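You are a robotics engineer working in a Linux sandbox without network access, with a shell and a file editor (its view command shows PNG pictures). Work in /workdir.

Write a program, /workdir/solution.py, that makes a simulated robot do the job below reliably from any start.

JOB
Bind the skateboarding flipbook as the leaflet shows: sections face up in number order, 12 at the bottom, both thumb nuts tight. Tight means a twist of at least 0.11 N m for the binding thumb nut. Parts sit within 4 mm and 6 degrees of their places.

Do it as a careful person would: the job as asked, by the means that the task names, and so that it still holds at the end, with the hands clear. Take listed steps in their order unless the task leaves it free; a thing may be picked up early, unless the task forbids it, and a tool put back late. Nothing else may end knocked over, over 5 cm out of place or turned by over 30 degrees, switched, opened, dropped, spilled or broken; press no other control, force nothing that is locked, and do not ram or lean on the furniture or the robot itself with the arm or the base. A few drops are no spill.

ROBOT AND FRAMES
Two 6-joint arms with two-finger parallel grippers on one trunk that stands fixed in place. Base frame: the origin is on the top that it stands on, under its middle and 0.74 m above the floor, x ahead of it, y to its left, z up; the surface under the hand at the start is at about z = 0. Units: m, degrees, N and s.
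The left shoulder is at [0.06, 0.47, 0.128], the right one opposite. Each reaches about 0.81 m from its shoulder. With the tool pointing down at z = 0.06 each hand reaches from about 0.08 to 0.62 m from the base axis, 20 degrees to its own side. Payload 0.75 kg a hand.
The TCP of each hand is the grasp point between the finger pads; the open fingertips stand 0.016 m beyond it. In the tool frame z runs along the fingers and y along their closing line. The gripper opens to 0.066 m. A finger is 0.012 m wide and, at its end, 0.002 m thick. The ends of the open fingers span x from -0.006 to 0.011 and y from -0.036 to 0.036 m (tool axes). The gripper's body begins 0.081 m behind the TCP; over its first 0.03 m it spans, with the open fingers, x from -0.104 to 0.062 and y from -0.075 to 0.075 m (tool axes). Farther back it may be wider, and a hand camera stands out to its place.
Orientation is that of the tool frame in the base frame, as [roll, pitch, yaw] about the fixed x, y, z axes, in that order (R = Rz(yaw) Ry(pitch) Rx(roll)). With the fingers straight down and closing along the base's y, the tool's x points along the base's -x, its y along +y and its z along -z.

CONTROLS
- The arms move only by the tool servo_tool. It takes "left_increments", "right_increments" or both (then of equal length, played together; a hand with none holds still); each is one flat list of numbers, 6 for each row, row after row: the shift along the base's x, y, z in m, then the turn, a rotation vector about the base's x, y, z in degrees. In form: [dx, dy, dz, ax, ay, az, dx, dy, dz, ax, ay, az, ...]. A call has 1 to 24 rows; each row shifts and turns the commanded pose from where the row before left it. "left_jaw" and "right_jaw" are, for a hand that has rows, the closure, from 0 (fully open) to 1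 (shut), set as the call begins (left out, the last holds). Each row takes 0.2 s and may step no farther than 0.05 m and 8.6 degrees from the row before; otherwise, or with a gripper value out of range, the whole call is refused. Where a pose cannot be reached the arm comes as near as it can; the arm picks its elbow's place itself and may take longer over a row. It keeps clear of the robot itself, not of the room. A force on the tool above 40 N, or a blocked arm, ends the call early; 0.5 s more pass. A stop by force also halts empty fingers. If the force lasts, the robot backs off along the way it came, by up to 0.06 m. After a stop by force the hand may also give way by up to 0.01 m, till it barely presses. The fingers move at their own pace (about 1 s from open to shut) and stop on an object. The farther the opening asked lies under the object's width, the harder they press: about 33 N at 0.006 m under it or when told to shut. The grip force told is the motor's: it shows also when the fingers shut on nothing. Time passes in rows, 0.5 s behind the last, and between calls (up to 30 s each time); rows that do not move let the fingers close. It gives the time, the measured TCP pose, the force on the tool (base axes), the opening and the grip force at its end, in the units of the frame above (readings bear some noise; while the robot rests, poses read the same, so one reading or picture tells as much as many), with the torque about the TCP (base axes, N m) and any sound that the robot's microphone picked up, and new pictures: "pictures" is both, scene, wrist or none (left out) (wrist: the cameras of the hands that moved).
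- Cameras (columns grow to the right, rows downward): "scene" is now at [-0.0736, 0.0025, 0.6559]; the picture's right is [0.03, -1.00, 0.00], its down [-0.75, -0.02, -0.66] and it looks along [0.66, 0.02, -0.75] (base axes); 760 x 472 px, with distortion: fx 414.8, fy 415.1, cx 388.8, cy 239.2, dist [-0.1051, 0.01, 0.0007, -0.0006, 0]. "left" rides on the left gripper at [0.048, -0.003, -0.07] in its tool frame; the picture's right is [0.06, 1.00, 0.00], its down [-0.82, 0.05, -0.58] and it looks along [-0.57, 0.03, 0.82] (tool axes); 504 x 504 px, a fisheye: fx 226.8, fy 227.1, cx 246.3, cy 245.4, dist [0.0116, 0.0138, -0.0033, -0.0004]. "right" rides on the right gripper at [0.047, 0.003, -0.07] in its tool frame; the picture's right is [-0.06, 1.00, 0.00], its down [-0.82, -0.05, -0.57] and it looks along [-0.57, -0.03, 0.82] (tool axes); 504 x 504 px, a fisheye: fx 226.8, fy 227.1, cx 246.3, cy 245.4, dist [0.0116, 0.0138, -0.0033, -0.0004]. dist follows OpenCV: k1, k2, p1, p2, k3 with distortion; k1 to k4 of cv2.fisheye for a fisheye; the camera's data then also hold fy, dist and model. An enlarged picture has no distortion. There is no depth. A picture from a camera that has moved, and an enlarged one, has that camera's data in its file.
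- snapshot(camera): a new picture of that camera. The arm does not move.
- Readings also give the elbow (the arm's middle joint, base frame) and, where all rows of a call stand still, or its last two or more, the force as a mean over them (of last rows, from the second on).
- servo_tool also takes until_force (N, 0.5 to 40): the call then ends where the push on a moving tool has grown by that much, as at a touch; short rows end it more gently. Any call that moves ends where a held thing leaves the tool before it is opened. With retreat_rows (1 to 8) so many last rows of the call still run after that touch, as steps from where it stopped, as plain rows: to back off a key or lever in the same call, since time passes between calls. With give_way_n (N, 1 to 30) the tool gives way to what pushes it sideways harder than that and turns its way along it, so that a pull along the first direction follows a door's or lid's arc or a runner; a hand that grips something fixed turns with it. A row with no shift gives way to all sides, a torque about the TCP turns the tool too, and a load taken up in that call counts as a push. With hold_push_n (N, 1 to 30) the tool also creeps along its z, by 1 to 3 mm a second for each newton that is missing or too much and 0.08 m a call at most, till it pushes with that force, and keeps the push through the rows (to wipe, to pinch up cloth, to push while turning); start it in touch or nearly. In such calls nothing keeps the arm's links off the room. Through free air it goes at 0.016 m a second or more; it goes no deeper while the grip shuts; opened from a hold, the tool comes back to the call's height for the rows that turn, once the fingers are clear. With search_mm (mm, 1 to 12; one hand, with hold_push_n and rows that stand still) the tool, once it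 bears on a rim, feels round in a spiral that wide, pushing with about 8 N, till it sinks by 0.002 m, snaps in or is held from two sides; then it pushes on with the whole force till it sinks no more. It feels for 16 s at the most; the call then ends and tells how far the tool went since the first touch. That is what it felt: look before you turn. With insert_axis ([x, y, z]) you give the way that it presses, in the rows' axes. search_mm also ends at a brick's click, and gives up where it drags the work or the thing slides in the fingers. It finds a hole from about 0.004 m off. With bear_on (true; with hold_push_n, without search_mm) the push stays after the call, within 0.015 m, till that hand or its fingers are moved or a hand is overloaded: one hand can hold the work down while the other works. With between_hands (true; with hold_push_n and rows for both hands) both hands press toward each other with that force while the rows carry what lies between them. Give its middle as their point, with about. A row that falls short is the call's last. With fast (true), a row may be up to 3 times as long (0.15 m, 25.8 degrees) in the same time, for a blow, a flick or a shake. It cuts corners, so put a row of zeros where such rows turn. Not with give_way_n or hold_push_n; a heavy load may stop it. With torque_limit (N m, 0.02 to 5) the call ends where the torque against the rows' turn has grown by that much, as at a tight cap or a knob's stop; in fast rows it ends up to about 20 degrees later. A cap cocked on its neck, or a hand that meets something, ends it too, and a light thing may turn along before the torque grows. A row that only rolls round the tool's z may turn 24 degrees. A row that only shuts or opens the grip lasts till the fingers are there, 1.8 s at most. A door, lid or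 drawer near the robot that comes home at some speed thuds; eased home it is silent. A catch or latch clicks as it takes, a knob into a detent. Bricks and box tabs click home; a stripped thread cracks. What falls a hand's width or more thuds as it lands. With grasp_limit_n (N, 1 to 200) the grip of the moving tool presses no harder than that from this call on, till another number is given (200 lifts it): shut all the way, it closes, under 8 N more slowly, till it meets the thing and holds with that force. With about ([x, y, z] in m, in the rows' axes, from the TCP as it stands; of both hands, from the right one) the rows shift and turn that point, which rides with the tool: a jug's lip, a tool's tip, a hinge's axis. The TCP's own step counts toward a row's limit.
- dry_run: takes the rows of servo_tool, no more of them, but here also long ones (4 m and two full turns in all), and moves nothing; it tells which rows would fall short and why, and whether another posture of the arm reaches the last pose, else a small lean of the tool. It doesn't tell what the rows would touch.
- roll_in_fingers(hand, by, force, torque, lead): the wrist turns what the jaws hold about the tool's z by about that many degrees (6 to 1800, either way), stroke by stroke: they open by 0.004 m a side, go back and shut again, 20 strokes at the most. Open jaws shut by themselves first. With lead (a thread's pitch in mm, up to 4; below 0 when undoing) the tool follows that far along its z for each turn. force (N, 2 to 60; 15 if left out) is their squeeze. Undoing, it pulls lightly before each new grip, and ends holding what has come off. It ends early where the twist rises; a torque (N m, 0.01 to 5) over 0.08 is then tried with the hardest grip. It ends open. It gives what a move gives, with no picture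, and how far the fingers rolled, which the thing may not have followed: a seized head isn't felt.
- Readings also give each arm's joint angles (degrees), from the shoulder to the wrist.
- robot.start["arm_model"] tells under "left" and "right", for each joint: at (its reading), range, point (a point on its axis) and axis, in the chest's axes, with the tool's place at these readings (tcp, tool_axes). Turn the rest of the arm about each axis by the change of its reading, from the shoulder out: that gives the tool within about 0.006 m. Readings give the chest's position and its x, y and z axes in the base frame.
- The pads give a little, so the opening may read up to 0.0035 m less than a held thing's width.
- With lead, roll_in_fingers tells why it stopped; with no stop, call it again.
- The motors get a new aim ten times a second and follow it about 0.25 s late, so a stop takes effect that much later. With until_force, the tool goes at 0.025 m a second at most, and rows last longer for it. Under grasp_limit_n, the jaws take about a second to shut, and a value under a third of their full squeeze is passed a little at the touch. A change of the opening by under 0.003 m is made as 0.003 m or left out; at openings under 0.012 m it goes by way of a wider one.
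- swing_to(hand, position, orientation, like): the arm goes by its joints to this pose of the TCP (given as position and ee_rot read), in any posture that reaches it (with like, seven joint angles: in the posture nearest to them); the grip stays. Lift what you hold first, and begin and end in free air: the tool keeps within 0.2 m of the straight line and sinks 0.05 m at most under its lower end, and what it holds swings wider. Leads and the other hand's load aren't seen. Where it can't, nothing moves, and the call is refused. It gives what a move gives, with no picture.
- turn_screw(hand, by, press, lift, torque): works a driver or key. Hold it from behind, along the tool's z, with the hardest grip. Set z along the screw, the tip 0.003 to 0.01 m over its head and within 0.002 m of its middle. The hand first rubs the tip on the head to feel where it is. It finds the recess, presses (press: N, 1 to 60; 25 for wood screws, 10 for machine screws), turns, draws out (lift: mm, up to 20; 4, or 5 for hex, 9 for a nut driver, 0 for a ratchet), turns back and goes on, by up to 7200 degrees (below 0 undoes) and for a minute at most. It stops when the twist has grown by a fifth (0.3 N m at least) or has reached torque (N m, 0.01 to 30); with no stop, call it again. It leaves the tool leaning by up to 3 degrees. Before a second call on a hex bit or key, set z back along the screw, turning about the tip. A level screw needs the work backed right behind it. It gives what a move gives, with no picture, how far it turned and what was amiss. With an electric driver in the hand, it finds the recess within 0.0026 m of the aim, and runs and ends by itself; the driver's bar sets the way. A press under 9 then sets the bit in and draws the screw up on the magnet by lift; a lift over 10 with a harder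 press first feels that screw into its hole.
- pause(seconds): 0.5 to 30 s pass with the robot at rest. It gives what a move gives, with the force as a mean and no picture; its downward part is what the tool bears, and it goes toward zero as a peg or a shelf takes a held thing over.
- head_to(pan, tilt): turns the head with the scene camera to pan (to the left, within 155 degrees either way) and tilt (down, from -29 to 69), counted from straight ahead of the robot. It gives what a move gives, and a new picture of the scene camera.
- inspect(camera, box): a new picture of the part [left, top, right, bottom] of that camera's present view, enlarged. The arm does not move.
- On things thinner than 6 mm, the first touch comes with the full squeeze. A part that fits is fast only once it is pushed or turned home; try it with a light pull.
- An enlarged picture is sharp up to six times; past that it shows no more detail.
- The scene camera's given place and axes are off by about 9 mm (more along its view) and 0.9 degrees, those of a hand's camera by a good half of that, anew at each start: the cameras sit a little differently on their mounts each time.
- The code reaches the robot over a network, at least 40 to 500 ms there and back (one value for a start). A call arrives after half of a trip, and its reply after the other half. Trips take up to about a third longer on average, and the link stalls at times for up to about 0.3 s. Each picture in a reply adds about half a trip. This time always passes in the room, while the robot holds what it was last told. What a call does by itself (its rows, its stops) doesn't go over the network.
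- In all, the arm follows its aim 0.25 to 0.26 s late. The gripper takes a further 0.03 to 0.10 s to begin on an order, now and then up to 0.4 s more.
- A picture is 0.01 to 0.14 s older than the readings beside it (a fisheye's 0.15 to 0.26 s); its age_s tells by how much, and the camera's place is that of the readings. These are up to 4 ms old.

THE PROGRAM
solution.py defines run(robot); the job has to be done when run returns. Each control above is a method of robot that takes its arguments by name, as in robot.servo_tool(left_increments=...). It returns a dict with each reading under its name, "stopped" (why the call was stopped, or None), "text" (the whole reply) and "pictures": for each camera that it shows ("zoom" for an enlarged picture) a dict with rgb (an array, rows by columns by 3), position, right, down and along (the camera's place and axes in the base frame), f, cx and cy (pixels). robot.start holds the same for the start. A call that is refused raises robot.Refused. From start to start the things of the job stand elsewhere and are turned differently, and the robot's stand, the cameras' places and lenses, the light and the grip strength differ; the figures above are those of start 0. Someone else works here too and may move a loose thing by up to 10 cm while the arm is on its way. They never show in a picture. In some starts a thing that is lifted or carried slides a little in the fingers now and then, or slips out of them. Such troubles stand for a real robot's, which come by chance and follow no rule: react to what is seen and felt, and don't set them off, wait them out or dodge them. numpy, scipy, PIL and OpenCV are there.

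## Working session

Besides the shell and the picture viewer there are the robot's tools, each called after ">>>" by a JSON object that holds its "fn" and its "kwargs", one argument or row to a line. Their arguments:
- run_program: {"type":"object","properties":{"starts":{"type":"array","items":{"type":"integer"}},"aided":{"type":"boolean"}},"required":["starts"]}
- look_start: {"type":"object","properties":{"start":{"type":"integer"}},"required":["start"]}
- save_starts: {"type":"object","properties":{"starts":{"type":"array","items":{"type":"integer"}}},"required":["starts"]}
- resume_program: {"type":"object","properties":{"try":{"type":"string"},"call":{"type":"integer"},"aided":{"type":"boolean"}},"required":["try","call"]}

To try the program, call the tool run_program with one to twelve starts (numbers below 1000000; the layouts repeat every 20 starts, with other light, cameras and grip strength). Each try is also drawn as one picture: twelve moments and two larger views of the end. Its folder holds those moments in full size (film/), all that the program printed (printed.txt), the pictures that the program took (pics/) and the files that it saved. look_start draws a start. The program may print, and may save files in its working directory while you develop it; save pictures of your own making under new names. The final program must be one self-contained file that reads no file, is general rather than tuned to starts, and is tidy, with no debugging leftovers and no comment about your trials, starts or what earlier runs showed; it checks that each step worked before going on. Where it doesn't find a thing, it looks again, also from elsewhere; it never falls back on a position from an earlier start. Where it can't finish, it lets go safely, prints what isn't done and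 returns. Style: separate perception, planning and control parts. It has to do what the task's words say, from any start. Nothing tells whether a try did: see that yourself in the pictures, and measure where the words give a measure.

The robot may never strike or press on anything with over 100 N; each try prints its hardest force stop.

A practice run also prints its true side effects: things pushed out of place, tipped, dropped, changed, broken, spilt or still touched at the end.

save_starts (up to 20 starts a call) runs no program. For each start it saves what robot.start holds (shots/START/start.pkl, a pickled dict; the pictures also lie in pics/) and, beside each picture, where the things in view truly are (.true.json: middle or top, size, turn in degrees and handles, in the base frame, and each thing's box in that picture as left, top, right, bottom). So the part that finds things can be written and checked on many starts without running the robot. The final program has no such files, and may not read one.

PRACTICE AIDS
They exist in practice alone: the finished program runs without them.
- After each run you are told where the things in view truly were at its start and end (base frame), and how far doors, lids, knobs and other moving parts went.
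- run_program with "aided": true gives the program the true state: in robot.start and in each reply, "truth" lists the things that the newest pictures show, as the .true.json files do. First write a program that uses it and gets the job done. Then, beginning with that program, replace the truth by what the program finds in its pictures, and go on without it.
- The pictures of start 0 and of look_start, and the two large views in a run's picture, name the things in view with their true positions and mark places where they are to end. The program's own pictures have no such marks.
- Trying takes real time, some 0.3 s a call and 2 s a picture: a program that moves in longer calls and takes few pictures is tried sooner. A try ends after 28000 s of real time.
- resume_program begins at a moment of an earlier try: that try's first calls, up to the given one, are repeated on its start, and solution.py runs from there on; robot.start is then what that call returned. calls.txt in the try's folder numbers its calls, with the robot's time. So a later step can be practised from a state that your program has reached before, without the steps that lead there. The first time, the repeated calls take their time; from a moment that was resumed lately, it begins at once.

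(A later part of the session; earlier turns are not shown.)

```bash
cd /workdir; cat src/f_close.py src/g_plan.py src/dev.py src/x14.py
```

```text
# ---------------------------------------------------------------- perception: close views

POST_TOP, POST_RADIUS, POST_CHAMFER = 66.7 * MM, 2.5 * MM, 1 * MM
BRASS_TINT = np.array([-0.5, 1.3, -0.8])
NUT_HEIGHT, NUT_KNURL, NUT_RADIUS, NUT_FACE, NUT_BORE = np.array([13, 10.4, 9, 8.38, 2.87]) * MM


def brassiness(rgb):
    logs = np.log(rgb + 10)
    return np.minimum(logs @ [-0.7, 1, -0.3], logs @ [0, 0.6, -0.6] - 0.15)


def brass_spots(camera, plane, half):
    """Places and strengths of the patches that look like a post's tip, in a part of a level plane."""
    pitch = 0.25 * MM
    xs, ys = (np.arange(-h - 6 * MM, h + 6 * MM, pitch) for h in half)
    shade = cv2.morphologyEx(brassiness(camera.flatten(plane, xs, ys)[0]), cv2.MORPH_CLOSE, disc(15))  # fills the glare
    radius = np.hypot(*np.mgrid[-18:19, -18:19]) * pitch
    spot, ring = radius < 2.3 * MM, (radius > 3 * MM) & (radius < 4.5 * MM)
    response = cv2.filter2D(shade, -1, spot / spot.sum() - ring / ring.sum())
    rows, columns = np.nonzero((response == cv2.dilate(response, disc(17))) & (response > 0.05))
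    return np.stack([xs[rows], ys[columns], 0 * xs[rows]], -1), response[rows, columns]


def fit_tips(camera, pose, places, spread):
    """A pose fitted by the far rims of the post tips at these places in it, or None."""
    away = places - pose.inner(camera.pose.p)
    edges = np.vstack([circle_edges(place - Z * POST_CHAMFER, POST_RADIUS, arc(way, -100, 100, 21)) for place, way in zip(places, away)])
    scale = camera.f[0] * MM / np.linalg.norm(away[0])
    pose, agreed = fit_outline(camera, pose, edges, BRASS_TINT, spread, (1.2 * scale, 0.6 * scale, 0.6 * scale), 4, halo=1.5)
    log("  tips", round(agreed, 2))
    return pose if agreed > 0.75 else None


def find_posts(camera, guess, reach):
    """The pose midway between the posts' tips, searched within reach of a guess, or None."""
    peaks, strength = brass_spots(camera, guess, (HOLE_PITCH / 2 + reach, reach))
    apart = peaks[None] - peaks[:, None]
    paired = (np.abs(apart[..., 0] - HOLE_PITCH) < 3.5 * MM) & (np.abs(apart[..., 1]) < 5 * MM)
    if not paired.any():
        return None
    first, second = np.unravel_index((paired * np.minimum(strength[None], strength[:, None])).argmax(), paired.shape)
    way = apart[first, second]
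    pose = guess @ level((peaks[first] + peaks[second]) / 2, np.degrees(np.arctan2(way[1], way[0])))
    pose.p = camera.pose.p + (pose.p - camera.pose.p) * HOLE_PITCH / np.linalg.norm(way)
    return fit_tips(camera, pose, HOLES, [2, 2, 4, 0.01, 0.01, 3])


def find_post(camera, guess, reach):
    """The tip of one post, at the height of a guess and within reach of it, or None."""
    peaks, strength = brass_spots(camera, level(guess), (reach, reach))
    strength = strength * (np.linalg.norm(peaks, axis=1) < reach)
    if not strength.any():
        return None
    pose = fit_tips(camera, level(guess + peaks[strength.argmax()]), np.zeros((1, 3)), [2, 2] + [0.01] * 4)
    return None if pose is None else pose.p


def fit_lying(camera, pose, shape):
    """A part that lies about level near a pose, or None."""
    pose, agreed = fit_outline(camera, pose, shape.outline(pose.inner(camera.pose.p)), shape.tint,
                               [6, 6, 3, 0.1, 0.1, 3], (16, 10, 6, 3, 3), 10, halo=0.5)
    log("  lying", round(agreed, 2))
    return level(pose.p, pose.yaw) if agreed > 0.7 else None


def fit_held(camera, held, shape, slide=8, pivot=12):
    """The pose in the tool frame of a part that may have slid (mm) and pivoted (degrees) from a guess, or None."""
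    across, up = Y * np.sign(held.R[1, 0]), unit(held.R[:, 2] * [1, 0, 1])
    pose = camera.tool @ Pose(held.p * [1, 0, 1], np.c_[across, np.cross(up, across), up])
    eye = pose.inner(camera.pose.p)
    edges = np.vstack([shape.outline(eye, 4 * MM), shape.rims(eye)])
    shifts = grid([-0.4, 0.4], np.arange(-slide, slide + 0.1, 0.5), np.arange(-0.75 * slide, slide, 1.5)) * MM
    pose = search_outline(camera, pose, edges, grid(np.arange(-pivot, pivot + 1, 3), 0, 0), shifts)
    eye = pose.inner(camera.pose.p)
    edges = np.vstack([shape.outline(eye, 2 * MM), shape.rims(eye)])
    pose, agreed = fit_outline(camera, pose, edges, None, [0.7, 0.7, 1.5, 3, 0.6, 0.8], (5, 3, 3), 5)
    log("  held", round(agreed, 2), held.to(camera.tool.inverse() @ pose) / [MM, MM, MM, 1, 1, 1])
    return camera.tool.inverse() @ pose if agreed > 0.5 else None


def fit_nut(camera, guess, reach, rise, tilt):
    """A nut's pose, at the middle of its top face, or None. It may be so far (mm, degrees) off a guess."""
    eye = guess.inner(camera.pose.p)
    pose = guess @ level(0 * Z, np.degrees(np.arctan2(eye[1], eye[0])))
    edges = np.vstack([circle_edges(0 * Z, NUT_FACE, arc(X, 95, 265, 24)),
                       circle_edges(0 * Z, NUT_BORE, arc(X, 0, 345, 24)) * [[1], [1], [-1]],
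                       circle_edges(-Z * NUT_KNURL, NUT_RADIUS, arc(X, -45, 45, 10))])
    across = np.arange(-reach, reach + 0.1, 0.6)
    pose = search_outline(camera, pose, edges, grid(0, around(tilt, 5), 0), grid(across, across, around(rise, 1.5)) * MM)
    scale = camera.f[0] * MM / np.linalg.norm(pose.p - camera.pose.p)
    spread = [1, 1, min(rise, 1.5), min(tilt, 1), min(tilt, 3), 0.01]
    pose, agreed = fit_outline(camera, pose, edges, None, spread, (0.8 * scale, 0.5 * scale, 0.5 * scale), 5, False, within=0.25 * scale)
    log("  nut", round(agreed, 2), pose.p / MM, pose.R[:2, 2] * 57, camera.tool.inner(pose.p) / MM)
    return pose if agreed > 0.65 else None


# ---------------------------------------------------------------- planning

LEAN = 20  # degrees by which the fingers point away from their own shoulder
FINGER_END = np.array([[11, 0, 16], [-6, 0, 16]]) * MM  # its corners in the tool frame
NUT_GRIP = 7 * MM  # of an upright tool over a nut's top
CARRY_HEIGHT = 100 * MM
JIG_FLOOR, JIG_RIM = 25 * MM, 31 * MM
CALIBRATION_VIEWS = (  # ahead of and outward from the mat's middle, height, lean, yaw
    (0, 0.3, 0.09, 20, 0), (0, 0.25, 0.14, 20, 0), (0.09, 0.19, 0.11, 25, 0), (-0.09, 0.25, 0.13, 10, -60),
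    (-0.09, 0.2, 0.1, 0, 0), (-0.07, 0.1, 0.13, 0, 0), (-0.07, 0.1, 0.13, 20, 0))


def attitude(hand, lean, yaw=0.0):
    """Fingers down and closing along x, with the camera on the side away from the shoulder."""
    s = hand.chain.sign
    return turn(Z * yaw) @ turn(X * s * lean) @ np.array([[0, s, 0], [s, 0, 0], [0, 0, -1.0]])


def parking_pose(hand):
    return Pose([0.28, -0.36 * hand.chain.sign, 0.22], attitude(hand, 10))


def calibration_poses(hand, middle):
    out = -hand.chain.sign
    return [Pose([middle[0] + ahead, middle[1] + out * aside, z], attitude(hand, lean, yaw * out))
            for ahead, aside, z, lean, yaw in CALIBRATION_VIEWS]


def finger_height(tool):
    return tool.outer(FINGER_END)[:, 2].min()


def at_height(tool, height):
    return tool.moved(Z * (height - finger_height(tool)))


def aloft(tool):
    return at_height(tool, max(finger_height(tool), CARRY_HEIGHT))


def grip_pose(hand, part, lean=LEAN, depth=6 * MM):
    """The tool pose that takes a flat part by its long edges, in line with its holes.

    The middle of the fingers' ends lies so deep under the part's top."""
    axes = attitude(hand, lean)
    return part @ Pose(-Z * depth - axes @ (FINGER_END.mean(0) + X * MM), axes)


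def reach_to_spare(hand, poses):
    return min(hand.chain.margin(pose) for pose in poses + [aloft(pose) for pose in poses])


def part_grips(hands, part, posts):
    """Hands and leans that reach both a part and the posts, best first."""
    merits = {}
    for hand in hands:
        for lean in range(-20, 31, 10):
            spare = reach_to_spare(hand, [grip_pose(hand, pose, lean) for pose in (part, posts)])
            if spare > -3:
                merits[hand, lean] = min(spare, 8) - 0.1 * abs(lean - LEAN) - 5 * np.linalg.norm(part.p - hand.chain.shoulder)
    return sorted(merits, key=merits.get, reverse=True)


def nut_grip_pose(top, axes):
    return Pose(top - Z * 4.5 * MM - axes[:, 2] * (NUT_GRIP + 4.5 * MM), axes)


def footprint(pose, shape, border):
    """Points that cover a part's place and a border round it."""
    half = np.array([PART_WIDTH, shape.length]) / 2 + border
    return pose.outer(shape.middle + grid(*[np.linspace(-h, h, int(h / (2 * MM))) for h in half], 0))


def nut_grips(hands, nut, post, obstacles):
    """Hands and tool axes that take a nut to a post with room for the fingers, best first."""
    choices = []
    for hand in hands:
        for lean in (0, 10, 20, 30):
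            for yaw in range(-165, 181, 15):
                axes = attitude(hand, lean, yaw)
                spare = reach_to_spare(hand, [nut_grip_pose(top, axes) for top in (nut, post + Z * (NUT_HEIGHT + 10 * MM))])
                fingers = nut + np.outer([-30, -18, 18, 30], axes[:, 1]) * MM
                room = np.linalg.norm((fingers[:, None] - obstacles)[..., :2], axis=-1).min() / MM
                if spare > -3:
                    choices.append((min(spare, 15) + 2 * min(room, 20) - 0.4 * lean - 0.02 * abs(yaw), hand, axes))
    return [choice[1:] for choice in sorted(choices, key=lambda choice: -choice[0])]


def driving_pose(hand, top):
    """The upright tool pose round a nut, wound back for a stroke."""
    q = hand.chain.joints(nut_grip_pose(top, attitude(hand, 0)))
    q[5] = -hand.chain.sign * STROKE / 2
    return hand.chain.tool(q)


import pickle
np.set_printoptions(precision=2,suppress=True,linewidth=170)
KEEP=[]
LOG=[]
def log(*a): LOG.append(' '.join(str(x) for x in a))
def keep(name,cam,/,**k):
    import copy
    c=copy.copy(cam); c.rgb=c.rgb.astype(np.uint8)
    d={a:((b.p,b.R) if isinstance(b,Pose) else b) for a,b in c.__dict__.items()}
    KEEP.append((name,d,{a:((b.p,b.R) if isinstance(b,Pose) else b) for a,b in k.items()}))
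def dump():
    pickle.dump(KEEP,open('keep.pkl','wb')); open('log.txt','w').write('\n'.join(LOG)+'\n')
def undump(f):
    out=[]
    for name,d,k in pickle.load(open(f,'rb')):
        fix=lambda d:{a:(Pose(*b) if isinstance(b,tuple) and len(b)==2 and np.shape(b[1])==(3,3) else b) for a,b in d.items()}
        c=Camera.__new__(Camera); c.__dict__=fix(d); c.rgb=c.rgb.astype(np.float32); out.append((name,c,fix(k)))
    return out
UNITS=np.array([MM,MM,MM,1,1,1])
WORDS='one two three four five six seven eight nine ten eleven twelve'.split()
SEEN={}
def short(n):
    return 'section %d'%(WORDS.index(n.split()[-1])+1) if n.startswith('card section') else n
def watch(robot):
    for name in ('servo_tool','snapshot','inspect','head_to','roll_in_fingers','pause'):
        def wrap(f,name=name):
            def g(**k):
                r=f(**k); watch.n+=1; watch.clock=r.get('clock',watch.clock)
                if r.get('sound') : log('SOUND',watch.n,r['sound'])
                if r.get('stopped'): log('STOPPED',watch.n,r['stopped'])
                nuts=[]; moved=[]
                for t in r.get('truth') or []:
                    n=short(t['name'])
                    if 'nut' in n: nuts.append(t); continue
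                    o=SEEN.get(n)
                    if o is not None and n!=watch.held and np.linalg.norm(np.array(o['centre'])-t['centre'])>.0035: moved.append((n,o['centre'],t['centre'],t['yaw'],t['tilt']))
                    SEEN[n]=t
                if moved: log('MOVED',watch.n,len(moved),*moved[0])
                if nuts: watch.nuts=[(t['centre'],t['yaw'],t['tilt']) for t in nuts]
                return r
            return g
        setattr(robot,name,wrap(getattr(robot,name)))
    watch.n=0; watch.held=None; watch.clock=0; watch.nuts=[]
def tr(name):
    t=SEEN.get(name); return t and (t['centre'],t['yaw'],t['tilt'])
def save_state(b):
    P=lambda p:(p.p.tolist(),p.R.tolist())
    d=dict(n=watch.n,jig=P(b.jig),nuts=[list(map(float,n)) for n in b.nuts],corr=P(b.head.correction),top=b.stack_top,pads=b.pads[::7].round(4).tolist(),
      hands=[dict(errors=h.chain.errors.tolist(),aim=h.aim.tolist(),sags=[(a.tolist(),c.tolist()) for a,c in h.sags],told=P(h.told_mount),mount=P(h.mount),posts=P(b.posts[h])) for h in b.hands])
    open('state.txt','w').write(repr(d)); log('STATE',watch.n)
def load_state(b,d):
    b.jig=Pose(*d['jig']); b.nuts=[np.array(n) for n in d['nuts']]; b.head.correction=Pose(*d['corr']); b.stack_top=d['top']; b.busy=set(b.hands); b.pads=np.array(d.get('pads',[[1.,1,0]]))
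    for h,e in zip(b.hands,d['hands']):
        h.chain=Chain(h.side,e['errors']); h.sags=[(np.array(a),np.array(c)) for a,c in e['sags']] if 'pads' in d else h.sags
        h.look(); h.told_mount=Pose(*e['told']); h.mount=Pose(*e['mount']); b.posts[h]=Pose(*e['posts'])
def run(robot):
    watch(robot); b=Binder(robot); load_state(b,STATE)
    try:
        for hole in HOLES: b.fasten(hole)
        b.park()
    finally: dump()
```

```bash
cd /workdir; cat src/h_job.py
```

```text
# ---------------------------------------------------------------- the job

class Unfinished(Exception):
    pass


class Part:
    def __init__(self, name, shape, number=None):
        self.name, self.shape, self.number, self.pose = name, shape, number, None


class Binder:
    def __init__(self, robot):
        self.head = Head(robot)
        self.hands = [Hand(robot, "left"), Hand(robot, "right")]
        self.parts = [Part(f"section {n}", SECTION, n) for n in reversed(NUMBERS)]
        self.parts += [Part("front cover", COVER), Part("spine bar", BAR)]
        self.stack_top = JIG_FLOOR
        self.busy = set(self.hands)
        self.posts = {}  # as each hand sees them

    def rise(self, hand):
        """Goes up to carrying height, slowly at first."""
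        if finger_height(hand.pose) < CARRY_HEIGHT - 20 * MM:
            hand.travel(hand.pose.moved(Z * 15 * MM), step=6 * MM, rest=0)
        if finger_height(hand.pose) < CARRY_HEIGHT - 5 * MM:
            hand.travel(aloft(hand.pose), rest=0)
        hand.regain_aim()

    def park(self, but=None):
        for hand in self.hands:
            if hand in self.busy and hand is not but:
                self.rise(hand)
                hand.travel(parking_pose(hand))
        self.busy = {but}

    def hover(self, hand, pose, **options):
        """Takes a hand across at carrying height and down to a pose."""
        self.park(but=hand)
        self.rise(hand)
        hand.travel(aloft(pose), pose, rest=2, **options)

    def survey(self):
        self.park()
        head = self.head
        rough = head.overview().parts(SECTION)
        cameras = [head.look_closely(pose.outer(SECTION.middle)) for pose in rough]
        view = head.straighten(cameras, rough)
        better = view.parts(SECTION)
        poses = [head.measure(c, min(better, key=lambda q: np.linalg.norm(q.p - p.p)), SECTION, 0.01)[0] for c, p in zip(cameras, rough)]
        scores = np.array([read_number(c, p) for c, p in zip(cameras, poses)])
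        for found, number in zip(*linear_sum_assignment(-scores)):
            self.parts[11 - number].pose = poses[found]
        for part in self.parts[12:]:
            pose = view.parts(part.shape)[0]
            pose.p[2] = PAD_TOP + part.shape.thickness
            part.pose = head.measure(head.look_closely(pose.outer(part.shape.middle)), pose, part.shape, 0.01)[0]
        self.nuts = view.nuts()
        self.jig = level([*view.jig().outer(-SECTION.middle)[:2], POST_TOP], np.median([p.yaw for p in poses]))
        self.pads = np.vstack([footprint(part.pose, part.shape, -5 * MM) for part in self.parts])

    def calibrate(self, hand):
        sections = [part.pose for part in self.parts if part.shape is SECTION]
        sightings, mounts = [], []
        self.park(but=hand)
        for pose in calibration_poses(hand, np.mean([p.outer(SECTION.middle) for p in sections], 0)):
            hand.travel(pose, rest=2)
            camera = hand.look()
            mount, agreed = locate_fingers(camera)
            if agreed > 0.8:
                mounts.append(hand.told_mount.to(mount))
            place = locate_camera(camera, sections)
            if place is not None:
                sightings.append((camera.q, place))
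        hand.chain, hand.mount = fit_arm(hand, sightings, hand.told_mount.moved(*np.split(np.median(mounts, 0), 2)))
        hand.travel(grip_pose(hand, self.jig.moved([0, -0.02, 0.025])), rest=2)
        self.posts[hand] = find_posts(hand.look_closely(self.jig.p), self.jig, 20 * MM)
        log("posts", hand.side, self.jig.to(self.posts[hand]) / UNITS)

    def choose(self, choices, poses_of):
        """The first choice (a hand first) whose poses the robot lets that hand go through."""
        for choice in choices:
            self.park(but=choice[0])
            if choice[0].can_reach(poses_of(*choice)):
                return choice
            log("CANNOT", choice[0].side, choice[1])
        raise Unfinished("a thing lies out of reach")

    def pick(self, hand, part, lean):
        """Takes a part up. Returns its pose in the tool frame, or None."""
        self.hover(hand, grip_pose(hand, part.pose, lean).moved(Z * 35 * MM), opening=FULL_OPENING)
        for look in range(2):
            camera = hand.look()
            pose = fit_lying(camera, part.pose, part.shape)
            if pose is None:
                keep("absent", camera, part=part.pose, name=part.name)
                return None
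            log("card", part.pose.to(pose) / UNITS)
            part.pose, grip = pose, grip_pose(hand, pose, lean, part.shape.grip_depth)
            clear = at_height(grip, pose.p[2] + 4 * MM)
            if np.linalg.norm(hand.miss(clear)[:3]) > 3 * MM:
                hand.settle(clear, 1.2 * MM)
        gap = hand.sink(grip)
        log("down", hand.miss(grip) / UNITS)
        if gap > 2.5 * MM:
            return None
        hand.hold(6, opening=0, grasp_limit_n=15)
        held = hand.pose.inverse() @ pose
        if abs(hand.opening - PART_WIDTH) < 3 * MM and not hand.travel(aloft(grip), rest=2):
            camera = hand.look()
            keep("lifted", camera, held=held, name=part.name)
            return fit_held(camera, held, part.shape, 12, 36)
        return None

    def thread(self, hand, part, held):
        """Lowers a held part over the posts and lets it go. Returns whether it came so far."""
        shape = part.shape

        def tool_for(clearance, aside=0.0):
            return self.posts[hand] @ Pose([0, aside, shape.thickness + clearance]) @ held.inverse()

        def down_to(clearance):
            tool = tool_for(clearance)
            return at_height(tool, max(finger_height(tool), self.stack_top - 1.5 * MM))

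        def look():
            camera = hand.look_closely((hand.pose @ held).p)
            keep("look", camera, held=held, name=part.name, posts=self.posts[hand])
            return camera, fit_held(camera, held, shape)

        self.hover(hand, tool_for(20 * MM, -22 * MM))
        for attempt in range(6):
            hand.approach(tool_for(5 * MM, -22 * MM))
            camera, held = look()
            if held is None:
                return False
            posts = find_posts(camera, self.posts[hand], 5 * MM)
            if posts is not None and abs(posts.p[2] - self.posts[hand].p[2]) < 3 * MM:
                log("posts", self.posts[hand].to(posts) / UNITS, posts.p / MM)
                self.posts[hand] = level(posts.p + Z * 0.6 * (self.posts[hand].p - posts.p), posts.yaw)
            hand.travel(tool_for(14 * MM), rest=0)
            ok = hand.settle(tool_for(3 * MM))
            log("over", ok, hand.miss(tool_for(3 * MM)) / UNITS)
            for depth in (4.5 * MM, 7 * MM):
                hand.sink(down_to(-depth))
                log("on", hand.miss(tool_for(-depth)) / UNITS, hand.reply[hand.side + "_contact_force"])
                camera, held = look()
                if held is None:
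                    return False
                sunk = self.posts[hand].p[2] + shape.thickness - (camera.tool @ held).outer(HOLES)[:, 2]
                log("sunk", sunk / MM, tr(part.name))
                if sunk.mean() > 1.6 * MM and sunk.min() > 0.8 * MM:
                    hand.sink(at_height(hand.pose, min(finger_height(hand.pose), max(JIG_RIM - 2 * MM, self.stack_top))), 0)
                    hand.hold(4, opening=FULL_OPENING)
                    return True
                if sunk.max() < 0.4 * MM:
                    break
            log("RETRY")
            hand.travel(hand.pose.moved(Z * 20 * MM), step=6 * MM)
            hand.travel(tool_for(20 * MM, -22 * MM), rest=0)
        return False

    def stack(self, part):
        def poses_of(hand, lean):
            grip, release = (grip_pose(hand, pose, lean) for pose in (part.pose, self.jig))
            return [aloft(grip), grip.moved(-Z * 8 * MM), aloft(grip), aloft(release), at_height(release, JIG_FLOOR)]

        hand, lean = self.choose(part_grips(self.hands, part.pose, self.jig), poses_of)
        log("==", part.name, hand.side, lean, watch.n, watch.clock)
        watch.held = part.name
        held = self.pick(hand, part, lean)
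        if held is None or not self.thread(hand, part, held):
            log("LOST", hand.opening, tr(part.name))
            keep("lost", hand.look())
            raise Unfinished(part.name)
        self.stack_top += part.shape.thickness
        self.rise(hand)
        hand.hold()
        camera = hand.look()
        keep("done", camera, name=part.name, posts=self.posts[hand], top=self.stack_top)
        log("done", tr(part.name))

    def see_nut(self, hand, guess, reach=6, rise=4.5, tilt=10):
        camera = hand.look_closely(guess.p, 60)
        keep("nut", camera, guess=guess)
        return fit_nut(camera, guess, reach, rise, tilt)

    def pick_nut(self, hand, top, axes):
        """Takes a nut up. Returns its pose in the tool frame, or None."""
        self.hover(hand, nut_grip_pose(top, axes).moved(Z * 30 * MM), opening=NUT_OPENING + 4 * MM)
        for reach in (12, 3):
            nut = self.see_nut(hand, level(top), reach, 0.5, 0.3)
            if nut is None:
                return None
            top, grip = nut.p, nut_grip_pose(nut.p, axes)
            clear = at_height(grip, top[2] + 4 * MM)
            if np.linalg.norm(hand.miss(clear)[:3]) > 3 * MM:
                hand.settle(clear, 0.8 * MM)
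        gap = hand.sink(grip)
        log("down", hand.miss(grip) / UNITS)
        if gap > 2.5 * MM:
            return None
        hand.hold(6, opening=0, grasp_limit_n=20)
        held = hand.pose.inverse() @ nut
        if abs(hand.opening - 2 * NUT_RADIUS + 2 * MM) > 3 * MM or hand.travel(aloft(grip), rest=2):
            return None
        nut = self.see_nut(hand, hand.pose @ held)
        return None if nut is None else hand.pose.inverse() @ nut

    def start_nut(self, hand, held, hole):
        """Sets a held nut on a post, whose thread catches it. Returns whether it stands there."""
        post = self.posts[hand].outer(hole)

        def tool_for(clearance, aside=0.0):
            nut = hand.pose @ held
            tool = level(post + Z * (NUT_HEIGHT + clearance), nut.yaw) @ held.inverse()
            return tool.moved(aside * unit(tool.R[:, 0] * [1, 1, 0]))

        self.hover(hand, tool_for(22 * MM, -20 * MM))
        hand.approach(tool_for(8 * MM, -20 * MM))
        camera = hand.look_closely(post, 90)
        keep("post", camera, post=level(post))
        tip, nut = find_post(camera, post, 5 * MM), self.see_nut(hand, hand.pose @ held)
        if nut is None:
            return False
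        log("post", tip is not None and (tip - post) / MM)
        post, held = post if tip is None else tip, hand.pose.inverse() @ nut
        hand.travel(tool_for(22 * MM), rest=0)
        over = tool_for(8 * MM)
        ok = hand.settle(over)
        log("over", ok, hand.miss(over) / UNITS)
        hand.sink(over.moved(-Z * 7.5 * MM), 0)
        log("on", hand.miss(over.moved(-Z * 8 * MM)) / UNITS, watch.nuts)
        aim = hand.aim
        hand.play([aim + 0.6 * PRESS] * 4)
        log("pressed", hand.miss(over.moved(-Z * 8 * MM)) / UNITS, watch.nuts)
        hand.play([aim] * 2)
        hand.hold(2, opening=2 * NUT_RADIUS + 5 * MM)
        nut = self.see_nut(hand, level(post + Z * NUT_HEIGHT))
        log("stands", watch.nuts, tr("spine bar"))
        hand.hold(2, opening=NUT_OPENING)
        return nut is not None

    def tighten(self, hole):
        """Turns the nut on a post down till it is tight. Returns the twist that it reached."""
        def top_for(hand):
            return self.posts[hand].outer(hole) + Z * NUT_HEIGHT

        hand = max(self.hands, key=lambda hand: reach_to_spare(hand, [driving_pose(hand, top_for(hand))]))
        driver, top, tops, placed = NutDriver(hand), top_for(hand), [], False
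        for _ in range(24):
            if not placed:
                self.hover(hand, driving_pose(hand, top).moved(Z * 25 * MM), opening=NUT_OPENING)
            nut = self.see_nut(hand, level(top))
            if nut is None:
                break
            tops.append(nut.p)
            top = np.r_[np.median(tops, 0)[:2], nut.p[2]]
            grip = driving_pose(hand, top)
            miss = hand.miss(grip)
            if not placed or np.linalg.norm(miss[:2]) > 2.5 * MM or abs(miss[2]) > 2.5 * MM:
                if placed:
                    hand.travel(grip.moved(Z * 16 * MM), step=6 * MM, rest=0)
                hand.settle(grip.moved(Z * 14 * MM), 0.7 * MM)
                hand.sink(grip)
                driver.arrive()
                log("centred", hand.miss(grip) / UNITS, driver.lead)
            log("stroke", watch.n, hand.miss(grip)[:3] / MM, [n for n in watch.nuts if n[0][2] > .05], tr("spine bar"))
            placed = driver.stroke(top)
            if driver.twist > AIMED_TWIST:
                break
        return driver.twist

    def fasten(self, hole):
        watch.held = None
        top = np.r_[self.nuts.pop()[:2], MAT_TOP + NUT_HEIGHT]
        obstacles = np.vstack([self.pads, footprint(self.jig, SECTION, 9 * MM)] + [nut + grid(*[around(8, 8)] * 2, 0) * MM for nut in self.nuts])

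        def poses_of(hand, axes):
            grip, release = (nut_grip_pose(place, axes) for place in (top, self.jig.outer(hole) + Z * NUT_HEIGHT))
            return [aloft(grip), grip.moved(-Z * 8 * MM), aloft(grip), aloft(release), release]

        hand, axes = self.choose(nut_grips(self.hands, top, self.jig.outer(hole), obstacles), poses_of)
        log("== nut", hand.side, axes[:, 0], watch.n, watch.clock)
        held = self.pick_nut(hand, top, axes)
        if held is None or not self.start_nut(hand, held, hole):
            raise Unfinished("nut")
        log("TWIST", self.tighten(hole), watch.nuts, tr("spine bar"))


def run(robot):
    watch(robot)
    binder = Binder(robot)
    try:
        binder.survey()
        for hand in binder.hands:
            binder.calibrate(hand)
        for part in binder.parts:
            binder.stack(part)
        save_state(binder)
        for hole in HOLES:
            binder.fasten(hole)
        binder.park()
    except Unfinished as error:
        print("Not done:", error)
    finally:
        dump()
```

>>> {"fn": "resume_program", "kwargs": {
  "try": "013_start0",
  "call": 441,
  "aided": true
}}

```text
start 0: the program ran to its end; ended at 1465 s after 603 calls; force stops 1, the hardest at 42 N; side effects: none; picture: runs/025_start0/film.png
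truly, at the start (base frame, m): card section one middle [0.385, -0.22, 0.018], turned -90.0 degrees; card section two middle [0.275, 0.12, 0.018], turned -90.0 degrees; card section three middle [0.495, -0.355, 0.018], turned -90.0 degrees; card section four middle [0.385, 0.255, 0.018], turned -90.0 degrees; card section five middle [0.495, 0.255, 0.018], turned -90.0 degrees; card section six middle [0.275, -0.355, 0.018], turned -90.0 degrees; card section seven middle [0.275, 0.255, 0.018], turned -90.0 degrees; card section eight middle [0.495, -0.22, 0.018], turned -90.0 degrees; card section nine middle [0.385, 0.12, 0.018], turned -90.0 degrees; card section ten middle [0.495, 0.12, 0.018], turned -90.0 degrees; card section eleven middle [0.275, -0.22, 0.018], turned -90.0 degrees; card section twelve middle [0.385, -0.355, 0.018], turned -90.0 degrees; front cover middle [0.495, -0.05, 0.018], turned -90.0 degrees; spine bar middle [0.41, 0.005, 0.019], turned -90.0 degrees; binding thumb nut middle [0.419, -0.07, 0.016], turned -164.0 degrees; binding thumb nut middle [0.344, -0.142, 0.016], turned -50.0 degrees
truly, at the end (base frame, m): card section one middle [0.309, -0.051, 0.054], turned -90.0 degrees; card section two middle [0.309, -0.051, 0.052], turned -90.0 degrees; card section three middle [0.309, -0.05, 0.049], turned -90.0 degrees; card section four middle [0.309, -0.05, 0.047], turned -90.0 degrees; card section five middle [0.309, -0.05, 0.044], turned -90.0 degrees; card section six middle [0.309, -0.051, 0.042], turned -91.0 degrees; card section seven middle [0.309, -0.05, 0.039], turned -90.0 degrees; card section eight middle [0.309, -0.051, 0.036], turned -90.0 degrees; card section nine middle [0.309, -0.051, 0.034], turned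 -90.0 degrees; card section ten middle [0.31, -0.051, 0.031], turned -90.0 degrees; card section eleven middle [0.309, -0.051, 0.029], turned -90.0 degrees; card section twelve middle [0.309, -0.051, 0.026], turned -90.0 degrees; front cover middle [0.309, -0.051, 0.057], turned -90.0 degrees; spine bar middle [0.309, -0.009, 0.06], turned -90.0 degrees; binding thumb nut middle [0.328, -0.009, 0.068], turned -139.0 degrees; binding thumb nut middle [0.291, -0.009, 0.068], turned -15.0 degrees
```

```bash
cd /workdir; cat runs/025_start0/log.txt | cut -c1-260
```

```text
== nut right [0. 1. 0.] 3 626.7
  nut 0.93 [ 336.19 -143.98   22.33] [-0.01  0.06] [ 0.18  1.12 37.27]
  nut 0.93 [ 336.37 -143.99   21.92] [0.01 0.03] [-0.1   0.45 19.74]
down [ 1.12 -0.72  0.89  0.02 -0.2  -0.01]
  nut 0.91 [ 335.69 -145.85  107.96] [0.82 0.89] [-2.29  0.15  5.37]
  tips 1.0
  nut 0.9 [288.38 -33.15  98.05] [-0.62 -0.35] [-2.24  0.12  5.32]
post [0.23 1.74 0.  ]
over True [ 0.38  0.27 -0.92  0.21 -0.14  0.2 ]
on [ 0.03 -0.67 -0.95 -0.3   0.08  0.03] [([0.292, -0.005, 0.075], -50.0, 0)]
pressed [ 0.18  0.26  0.96 -0.1  -0.02  0.04] [([0.292, -0.006, 0.073], -51.0, 1)]
  nut 0.93 [284.47 -10.28  78.97] [0.47 0.04] [-4.11 -0.18  5.24]
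stands [([0.292, -0.007, 0.073], -53.0, 0)] ([0.31, -0.007, 0.059], -91.0, 0)
  nut 0.98 [285.01  -9.4   79.64] [ 0.47 -0.25] [ 0.19 -0.5  20.37]
centred [ 0.96  0.02  1.94  0.05 -0.19 -0.04] 0.5660819082901156
stroke 43 [0.96 0.02 1.94] [([0.292, -0.007, 0.073], -53.0, 0)] ([0.31, -0.007, 0.059], -91.0, 0)
  turned 240 [] [ 0.06 -0.    0.01  0.01  0.05 -0.01  0.02  0.01 -0.01  0.04  0.02  0.03]
  miss [0.96 0.16] [0.78 1.2  0.75] [-2.1, -4.7, -0.4]
  nut 0.91 [284.03  -9.71  79.29] [-0.16 -0.21] [-0.61  0.26  2.32]
centred [ 0.13 -0.73  2.    0.04 -0.09  0.  ] 0.5
stroke 69 [ 0.13 -0.73  2.  ] [([0.291, -0.008, 0.072], 58.0, 0)] ([0.309, -0.007, 0.059], -91.0, 0)
  turned 240 [] [0.05 0.02 0.02 0.02 0.   0.01 0.03 0.01 0.02 0.02 0.   0.02]
  miss [0.9  0.01] [1.8  1.1  1.67] [0.4, -0.7, 2.8]
  nut 0.93 [283.64 -10.01  78.61] [ 0.44 -0.37] [-0.62  0.69  0.91]
centred [ 0.81 -0.38 -0.09  0.46 -0.27  0.01] 0.5
stroke 99 [ 0.81 -0.38 -0.09] [([0.291, -0.008, 0.072], -167.0, 0)] ([0.309, -0.008, 0.059], -90.0, 0)
  turned 240 [] [ 0.03  0.04  0.02  0.01  0.04  0.03 -0.01  0.07  0.02  0.02  0.02  0.04]
  miss [ 0.46 -0.44] [0.99 0.69 1.31] [0.1, 0.0, 3.0]
  nut 0.95 [283.46 -10.07  77.94] [-0.28 -0.3 ] [-0.38  0.13  1.19]
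centred [ 1.38  0.18  1.27  0.35 -0.07  0.07] 0.5279658683880797
stroke 125 [1.38 0.18 1.27] [([0.291, -0.008, 0.071], -34.0, 0)] ([0.309, -0.008, 0.059], -90.0, 0)
  turned 240 [] [ 0.01  0.01  0.06  0.01  0.02  0.    0.04  0.02  0.04 -0.02 -0.    0.04]
  miss [ 0.39 -0.13] [2.48 2.08 1.6 ] [-0.5, -1.5, 1.9]
  nut 0.98 [282.96 -10.51  77.15] [ 0.72 -0.29] [0.27 0.13 2.03]
centred [1.17 0.69 1.89 0.16 0.02 0.22] 0.5
stroke 150 [1.17 0.69 1.89] [([0.291, -0.008, 0.071], 102.0, 0)] ([0.309, -0.008, 0.059], -90.0, 0)
  turned 240 [] [ 0.06  0.03  0.03  0.02 -0.04  0.03  0.02  0.04 -0.01  0.05  0.    0.06]
  miss [ 0.69 -0.07] [0.98 1.01 0.86] [-1.6, -5.1, 0.2]
MOVED 168 15 section 1 [0.309, -0.05, 0.054] [0.314, -0.03, 0.075] -83.0 30
STOPPED 169 stopped in row 5 (right hand): the force on the tool passed its limit at 42 N (the readings are from after the stop); the commanded pose is now the measured one
MOVED 169 15 section 1 [0.314, -0.03, 0.075] [0.316, -0.015, 0.083] -67.0 51
HALT right [ -0.73  -0.07  -0.04  -0.68  -0.9  -21.18] ['stops so far: 1, the hardest at 42 N', 'stopped in row 5 (right hand): the force on the tool passed its limit at 42 N (the readings are from after the stop); the commanded pose is now the measured one']
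MOVED 170 15 section 1 [0.316, -0.015, 0.083] [0.315, -0.035, 0.072] -88.0 22
MOVED 171 15 section 1 [0.315, -0.035, 0.072] [0.31, -0.05, 0.054] -90.0 0
  nut 0.91 [284.78  -9.26  76.72] [ 1.29 -0.21] [-0.88 -2.62 30.28]
centred [ 2.01  0.64  1.14  0.26 -0.17 -0.01] 0.8558471377795627
stroke 179 [2.01 0.64 1.14] [([0.292, -0.007, 0.07], -179.0, 0)] ([0.31, -0.008, 0.059], -90.0, 0)
  turned 240 [] [ 0.06  0.03  0.05 -0.01  0.06  0.03  0.01  0.07  0.03  0.05  0.02  0.07]
  miss [-0.29 -0.53] [4.31 3.86 1.09] [-1.2, -4.8, 0.5]
  nut 0.98 [283.48 -10.13  76.23] [ 0.77 -0.18] [0.05 0.38 4.48]
stroke 199 [ 1.41 -0.42  2.31] [([0.291, -0.008, 0.069], -59.0, 0)] ([0.309, -0.008, 0.06], -90.0, 0)
  turned 255 [] [0.05 0.04 0.05 0.08 0.04 0.03 0.03 0.   0.04 0.04 0.05 0.04]
  miss [ 0.09 -0.26] [2.29 2.17 0.96] [-1.2, -4.9, 2.9]
  nut 0.9 [283.29  -9.42  75.86] [ 0.04 -0.35] [-0.06 -1.43  1.48]
centred [ 0.53  0.35  1.45 -0.04 -0.19  0.23] 0.6965151208147589
stroke 232 [0.53 0.35 1.45] [([0.291, -0.007, 0.069], 42.0, 0)] ([0.309, -0.007, 0.06], -90.0, 0)
  turned 240 [] [ 0.02  0.03  0.02  0.01 -0.    0.03  0.04  0.03  0.01  0.02  0.05  0.05]
  miss [0.12 0.24] [0.9  0.77 1.88] [0.7, 1.0, 2.1]
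  nut 0.88 [283.06 -10.39  74.98] [ 0.54 -0.16] [-0.98 -0.17  1.96]
centred [ 0.82 -0.62  1.19  0.25 -0.07  0.03] 0.5
stroke 260 [ 0.82 -0.62  1.19] [([0.291, -0.008, 0.068], 150.0, 0)] ([0.309, -0.008, 0.06], -90.0, 0)
  turned 180 [0.07 0.08 0.07 0.1  0.1  0.13 0.14 0.17] [0.03 0.01 0.02 0.05 0.05 0.04 0.02 0.02 0.08 0.03 0.06 0.1 ]
  miss [ 0.04 -0.49] [1.2  0.5  0.73] [-0.3, -0.7, 2.5]
TWIST 0.14573427921198953 [([0.291, -0.008, 0.068], -16.0, 0)] ([0.309, -0.008, 0.06], -90.0, 0)
== nut right [0. 1. 0.] 280 1015.0
  nut 0.93 [411.28 -71.49  22.22] [-0.05  0.19] [ 1.21  1.06 36.01]
  nut 0.91 [411.44 -71.78  21.88] [0.05 0.2 ] [-0.95  0.39 20.19]
down [ 2.02 -0.63 -0.51 -0.24 -0.15  0.22]
  nut 0.93 [409.78 -74.01 105.54] [0.75 0.88] [-1.47  0.11  6.19]
  tips 0.95
  nut 0.93 [328.32 -32.67  99.88] [-0.32 -0.73] [-1.21  0.11  5.78]
post [-0.98  0.64  0.  ]
over True [ 0.2   0.02  0.79 -0.08  0.02  0.36]
on [ 0.86  0.12 -2.83  0.01 -0.08  0.3 ] [([0.327, -0.007, 0.076], -159.0, 1), ([0.291, -0.008, 0.068], -16.0, 0)]
pressed [ 0.27  0.49  0.37  0.01 -0.07  0.34] [([0.328, -0.008, 0.073], -158.0, 0), ([0.291, -0.008, 0.068], -16.0, 0)]
  nut 0.91 [320.55 -10.13  79.67] [ 0.41 -0.69] [-1.35  0.8   5.39]
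stands [([0.328, -0.008, 0.073], -158.0, 0), ([0.291, -0.008, 0.068], -16.0, 0)] ([0.309, -0.008, 0.06], -90.0, 0)
  nut 0.93 [320.61  -9.56  79.64] [ 0.35 -0.31] [-1.5  -1.22 26.62]
centred [ 2.39  0.33  0.21  0.4  -0.13  0.15] 0.9031920465218874
stroke 331 [2.39 0.33 0.21] [([0.328, -0.008, 0.073], -158.0, 0), ([0.291, -0.008, 0.068], -16.0, 0)] ([0.309, -0.008, 0.06], -90.0, 0)
  turned 240 [] [0.08 0.02 0.03 0.02 0.05 0.02 0.07 0.02 0.04 0.04 0.02 0.07]
  miss [-0.3  -0.29] [4.31 3.35 0.69] [-4.7, -8.4, -1.1]
  nut 0.95 [320.36  -9.88  79.4 ] [ 0.14 -0.15] [ 0.6  -1.09  0.41]
centred [ 0.87 -0.69  0.68  0.01  0.16  0.48] 0.8050629513993925
stroke 361 [ 0.87 -0.69  0.68] [([0.328, -0.008, 0.072], -36.0, 0), ([0.291, -0.008, 0.068], -15.0, 0)] ([0.309, -0.008, 0.06], -90.0, 0)
  turned 240 [] [ 0.01  0.03 -0.01  0.05 -0.06  0.05  0.04  0.07  0.03  0.05  0.02  0.04]
  miss [ 0.02 -0.04] [1.38 1.76 1.9 ] [-5.2, -9.5, -1.1]
  nut 0.97 [320.17 -10.12  78.29] [ 0.51 -0.29] [0.41 0.63 2.68]
centred [ 0.9  -0.44  0.06  0.28 -0.02 -0.03] 0.9178812034285357
stroke 386 [ 0.9  -0.44  0.06] [([0.328, -0.008, 0.072], 98.0, 0), ([0.291, -0.008, 0.068], -15.0, 0)] ([0.309, -0.009, 0.06], -90.0, 0)
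  turned 240 [] [ 0.03  0.02  0.03  0.01  0.05  0.02 -0.02  0.03  0.01  0.03  0.01  0.03]
  miss [-0.26 -0.12] [1.79 1.67 1.63] [0.4, -0.9, 1.8]
  nut 0.91 [320.62  -9.82  77.71] [-0.2  -0.23] [ 0.87 -0.06  2.93]
centred [ 1.26 -0.33  1.06  0.2  -0.13  0.28] 1.079665758004758
stroke 412 [ 1.26 -0.33  1.06] [([0.328, -0.008, 0.071], -126.0, 0), ([0.291, -0.008, 0.068], -15.0, 0)] ([0.309, -0.008, 0.06], -90.0, 0)
  turned 240 [] [ 0.01  0.    0.06  0.01 -0.    0.04  0.03  0.03  0.02  0.02  0.06  0.06]
  miss [-0.24 -0.41] [2.08 1.88 1.39] [-3.0, -5.4, 0.4]
  nut 0.91 [320.47  -9.45  77.46] [ 0.39 -0.34] [ 0.95  0.52 -0.54]
centred [ 1.12  0.34  3.61  0.58 -0.31 -0.01] 0.816371305710021
stroke 439 [1.12 0.34 3.61] [([0.328, -0.008, 0.071], 8.0, 0), ([0.291, -0.008, 0.068], -15.0, 0)] ([0.309, -0.008, 0.06], -90.0, 0)
  turned 240 [] [ 0.01  0.04  0.02  0.01 -0.01  0.02  0.02  0.03  0.02  0.01  0.03 -0.  ]
  miss [ 0.37 -0.19] [1.39 1.17 1.33] [1.0, 2.7, 2.6]
  nut 0.93 [320.27 -10.22  77.28] [-0.15 -0.17] [ 0.73 -0.67  1.02]
centred [ 0.36 -0.17  2.25  0.08 -0.02  0.11] 0.6666986374655792
stroke 466 [ 0.36 -0.17  2.25] [([0.328, -0.009, 0.07], 143.0, 0), ([0.291, -0.009, 0.068], -15.0, 0)] ([0.309, -0.009, 0.06], -90.0, 0)
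  turned 240 [] [ 0.04  0.04  0.05  0.05  0.03  0.02 -0.    0.03  0.06  0.02  0.02  0.05]
  miss [0.19 0.  ] [1.61 0.99 0.82] [2.5, 5.8, 6.3]
  nut 0.93 [320.1  -10.55  76.48] [ 0.46 -0.21] [-0.04  0.52  0.4 ]
centred [ 0.33 -0.22  1.53  0.08 -0.12  0.01] 1.0012321132698503
stroke 495 [ 0.33 -0.22  1.53] [([0.328, -0.009, 0.07], -83.0, 0), ([0.291, -0.009, 0.068], -15.0, 0)] ([0.309, -0.009, 0.06], -90.0, 0)
  turned 240 [] [ 0.01  0.04  0.03  0.07  0.03  0.    0.    0.    0.03 -0.01  0.02  0.01]
  miss [0.15 0.07] [0.6  0.49 1.9 ] [-0.1, -2.1, 1.5]
  nut 0.93 [320.69 -10.25  76.44] [-0.35 -0.33] [0.48 0.68 2.44]
centred [ 0.72  0.42 -0.11  0.29 -0.22  0.18] 0.9459855242361286
stroke 521 [ 0.72  0.42 -0.11] [([0.328, -0.009, 0.069], 53.0, 0), ([0.291, -0.009, 0.068], -15.0, 0)] ([0.309, -0.009, 0.06], -90.0, 0)
  turned 240 [] [-0.02  0.03  0.    0.04  0.02  0.02  0.   -0.01  0.01  0.03  0.04  0.03]
  miss [ 0.01 -0.3 ] [1.19 1.3  0.62] [-3.3, -8.8, -1.3]
  nut 0.95 [320.08  -9.71  75.65] [ 0.35 -0.27] [ 0.89 -0.88  3.38]
centred [ 1.35  0.84 -0.58  0.19 -0.12  0.21] 1.06789182638002
stroke 558 [ 1.35  0.84 -0.58] [([0.328, -0.008, 0.069], -171.0, 0), ([0.291, -0.008, 0.068], -15.0, 0)] ([0.309, -0.008, 0.06], -90.0, 0)
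  turned 240 [] [0.05 0.02 0.01 0.06 0.01 0.01 0.04 0.03 0.01 0.08 0.03 0.01]
  miss [ 0.06 -0.14] [2.19 1.57 1.9 ] [0.8, 1.0, 2.4]
  nut 0.93 [320.45  -9.93  75.16] [ 0.09 -0.43] [0.77 0.09 4.96]
stroke 578 [2.01 0.2  2.04] [([0.328, -0.008, 0.068], -36.0, 0), ([0.291, -0.008, 0.068], -15.0, 0)] ([0.309, -0.008, 0.06], -90.0, 0)
  turned 120 [0.07 0.08 0.12 0.12 0.13 0.12 0.18 0.18] [0.01 0.01 0.04 0.03 0.01 0.08 0.03 0.01 0.03 0.03 0.04 0.11]
  miss [ 0.44 -0.86] [2.21 1.   1.63] [5.8, 5.7, 8.9]
TWIST 0.15876912753480896 [([0.328, -0.009, 0.068], -139.0, 0), ([0.291, -0.009, 0.068], -15.0, 0)] ([0.309, -0.009, 0.06], -90.0, 0)
```

View /workdir/runs/025_start0/film.png

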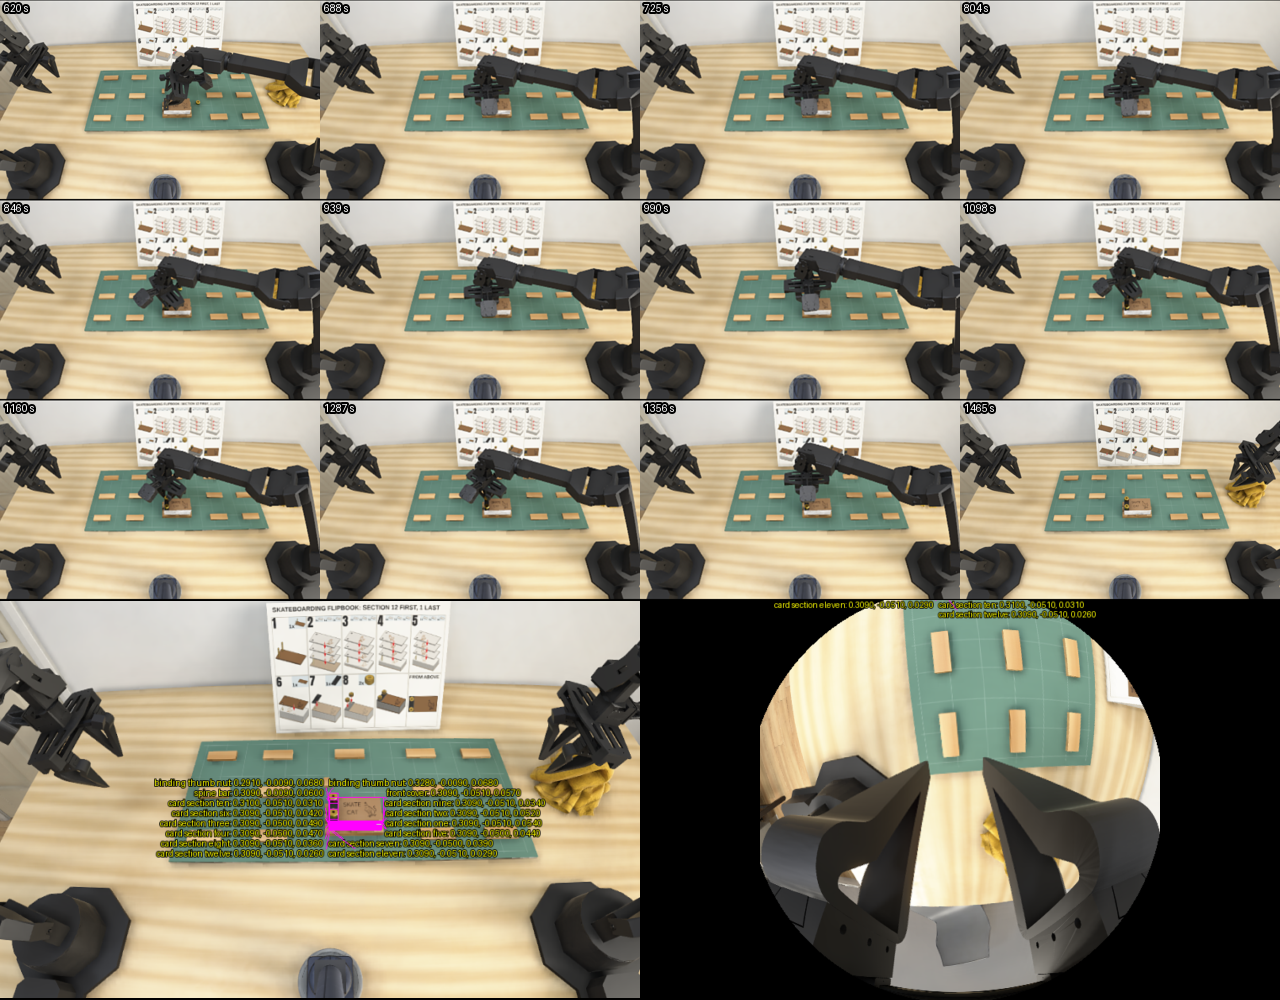

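```bash
cd /workdir; ls -la --time-style=full-iso runs/025_start0 | head -20; nproc; free -g | head -2; sed -n '160,175p' runs/025_start0/calls.txt | cut -c1-200
```

```text
total 24560
drwxr-xr-x  4 agent agent     4096 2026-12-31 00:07:04.594973385 +0000 .
drwxr-xr-x 48 agent agent     4096 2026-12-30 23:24:12.986879395 +0000 ..
-rw-r--r--  1 agent agent    23848 1970-01-01 00:00:00.000000000 +0000 calls.txt
drwxr-xr-x  2 agent agent     4096 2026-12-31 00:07:04.378973377 +0000 film
-rw-r--r--  1 agent agent  1354132 1970-01-01 00:00:00.000000000 +0000 film.png
-rw-r--r--  1 agent agent 23653816 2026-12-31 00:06:28.810972077 +0000 keep.pkl
-rw-r--r--  1 agent agent     9898 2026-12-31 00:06:28.813778632 +0000 log.txt
drwxr-xr-x  2 agent agent     4096 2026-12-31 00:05:03.123140560 +0000 pics
-rw-r--r--  1 agent agent        0 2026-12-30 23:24:13.417164814 +0000 printed.txt
-rw-r--r--  1 agent agent    84409 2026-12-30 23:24:12.992783419 +0000 solution.py
2
               total        used        free      shared  buff/cache   available
Mem:               3           0           3           0           0           3
160 217.0 s servo_tool
161 218.0 s servo_tool
162 219.4 s servo_tool
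163 220.4 s servo_tool
164 220.5 s inspect
165 222.9 s servo_tool
166 224.5 s servo_tool
167 226.1 s servo_tool
168 226.2 s snapshot
169 229.3 s servo_tool
170 232.5 s servo_tool
171 232.6 s snapshot
172 234.5 s servo_tool
173 236.1 s servo_tool
174 237.1 s servo_tool
175 238.7 s servo_tool
```

```bash
cd /workdir/runs; for d in 011_start21 012_start0 013_start0 013_start4 013_start7 014_start7 017_start0 018_start0 020_start0 022_start0 023_start0 024_start0 025_start0; do echo $d $(stat -c %y $d/solution.py | cut -c12-19) $(stat -c %y $d/log.txt | cut -c12-19) $(stat -c %y $d/film | cut -c12-19) $(tail -1 $d/calls.txt) $(ls $d/pics | wc -l); done; ls -la --time-style=full-iso 025_start0/pics | awk '{print $7,$9}' | grep png | cut -c1-8,19- | tr '\n' ' '
```

```text
011_start21 18:35:14 18:37:20 118 180.6 s servo_tool 42
012_start0 18:47:28 19:19:10 549 739.5 s snapshot 224
013_start0 20:33:50 20:51:16 20:51:35 441 622.4 s servo_tool 208
013_start4 20:33:41 21:02:31 21:02:49 554 893.0 s servo_tool 224
013_start7 20:33:41 20:39:34 20:39:44 179 281.5 s snapshot 122
014_start7 21:30:45 21:31:25 92 35.3 s dry_run 6
017_start0 22:06:49 22:09:15 22:09:30 530 736.3 s inspect 48
018_start0 22:10:13 22:12:58 551 780.5 s servo_tool 2
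020_start0 22:25:44 22:43:07 22:45:42 649 996.8 s servo_tool 42
022_start0 22:50:46 22:54:09 22:54:31 570 794.1 s inspect 18
023_start0 22:56:09 23:15:33 23:16:01 764 1112.2 s servo_tool 46
024_start0 23:17:17 23:19:22 694 874.6 s servo_tool 2
025_start0 23:24:12 00:06:28 00:07:04 1044 1464.5 s servo_tool 66
00:00:00 1026_zoom.png 00:00:00 1053_zoom.png 00:00:00 1091_zoom.png 00:00:00 493_left.png 00:00:00 494_right.png 00:00:00 500_zoom.png 00:00:00 504_zoom.png 00:00:00 509_zoom.png 00:00:00 512_zoom.png 00:00:00 513_zoom.png 00:00:00 526_zoom.png 00:00:00 532_zoom.png 00:00:00 560_zoom.png 00:00:00 587_zoom.png 00:00:00 618_zoom.png 00:00:00 645_zoom.png 00:00:00 675_zoom.png 00:00:00 702_zoom.png 00:00:00 725_zoom.png 00:00:00 756_zoom.png 00:00:00 790_zoom.png 00:00:00 798_zoom.png 00:00:00 802_zoom.png 00:00:00 806_zoom.png 00:00:00 807_zoom.png 00:00:00 822_zoom.png 00:00:00 828_zoom.png 00:00:00 859_zoom.png 00:00:00 890_zoom.png 00:00:00 915_zoom.png 00:00:00 942_zoom.png 00:00:00 969_zoom.png 00:00:00 997_zoom.png stat: cannot statx '011_start21/log.txt': No such file or directory
stat: cannot statx '012_start0/log.txt': No such file or directory
stat: cannot statx '014_start7/log.txt': No such file or directory
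stat: cannot statx '018_start0/log.txt': No such file or directory
stat: cannot statx '024_start0/log.txt': No such file or directory
```

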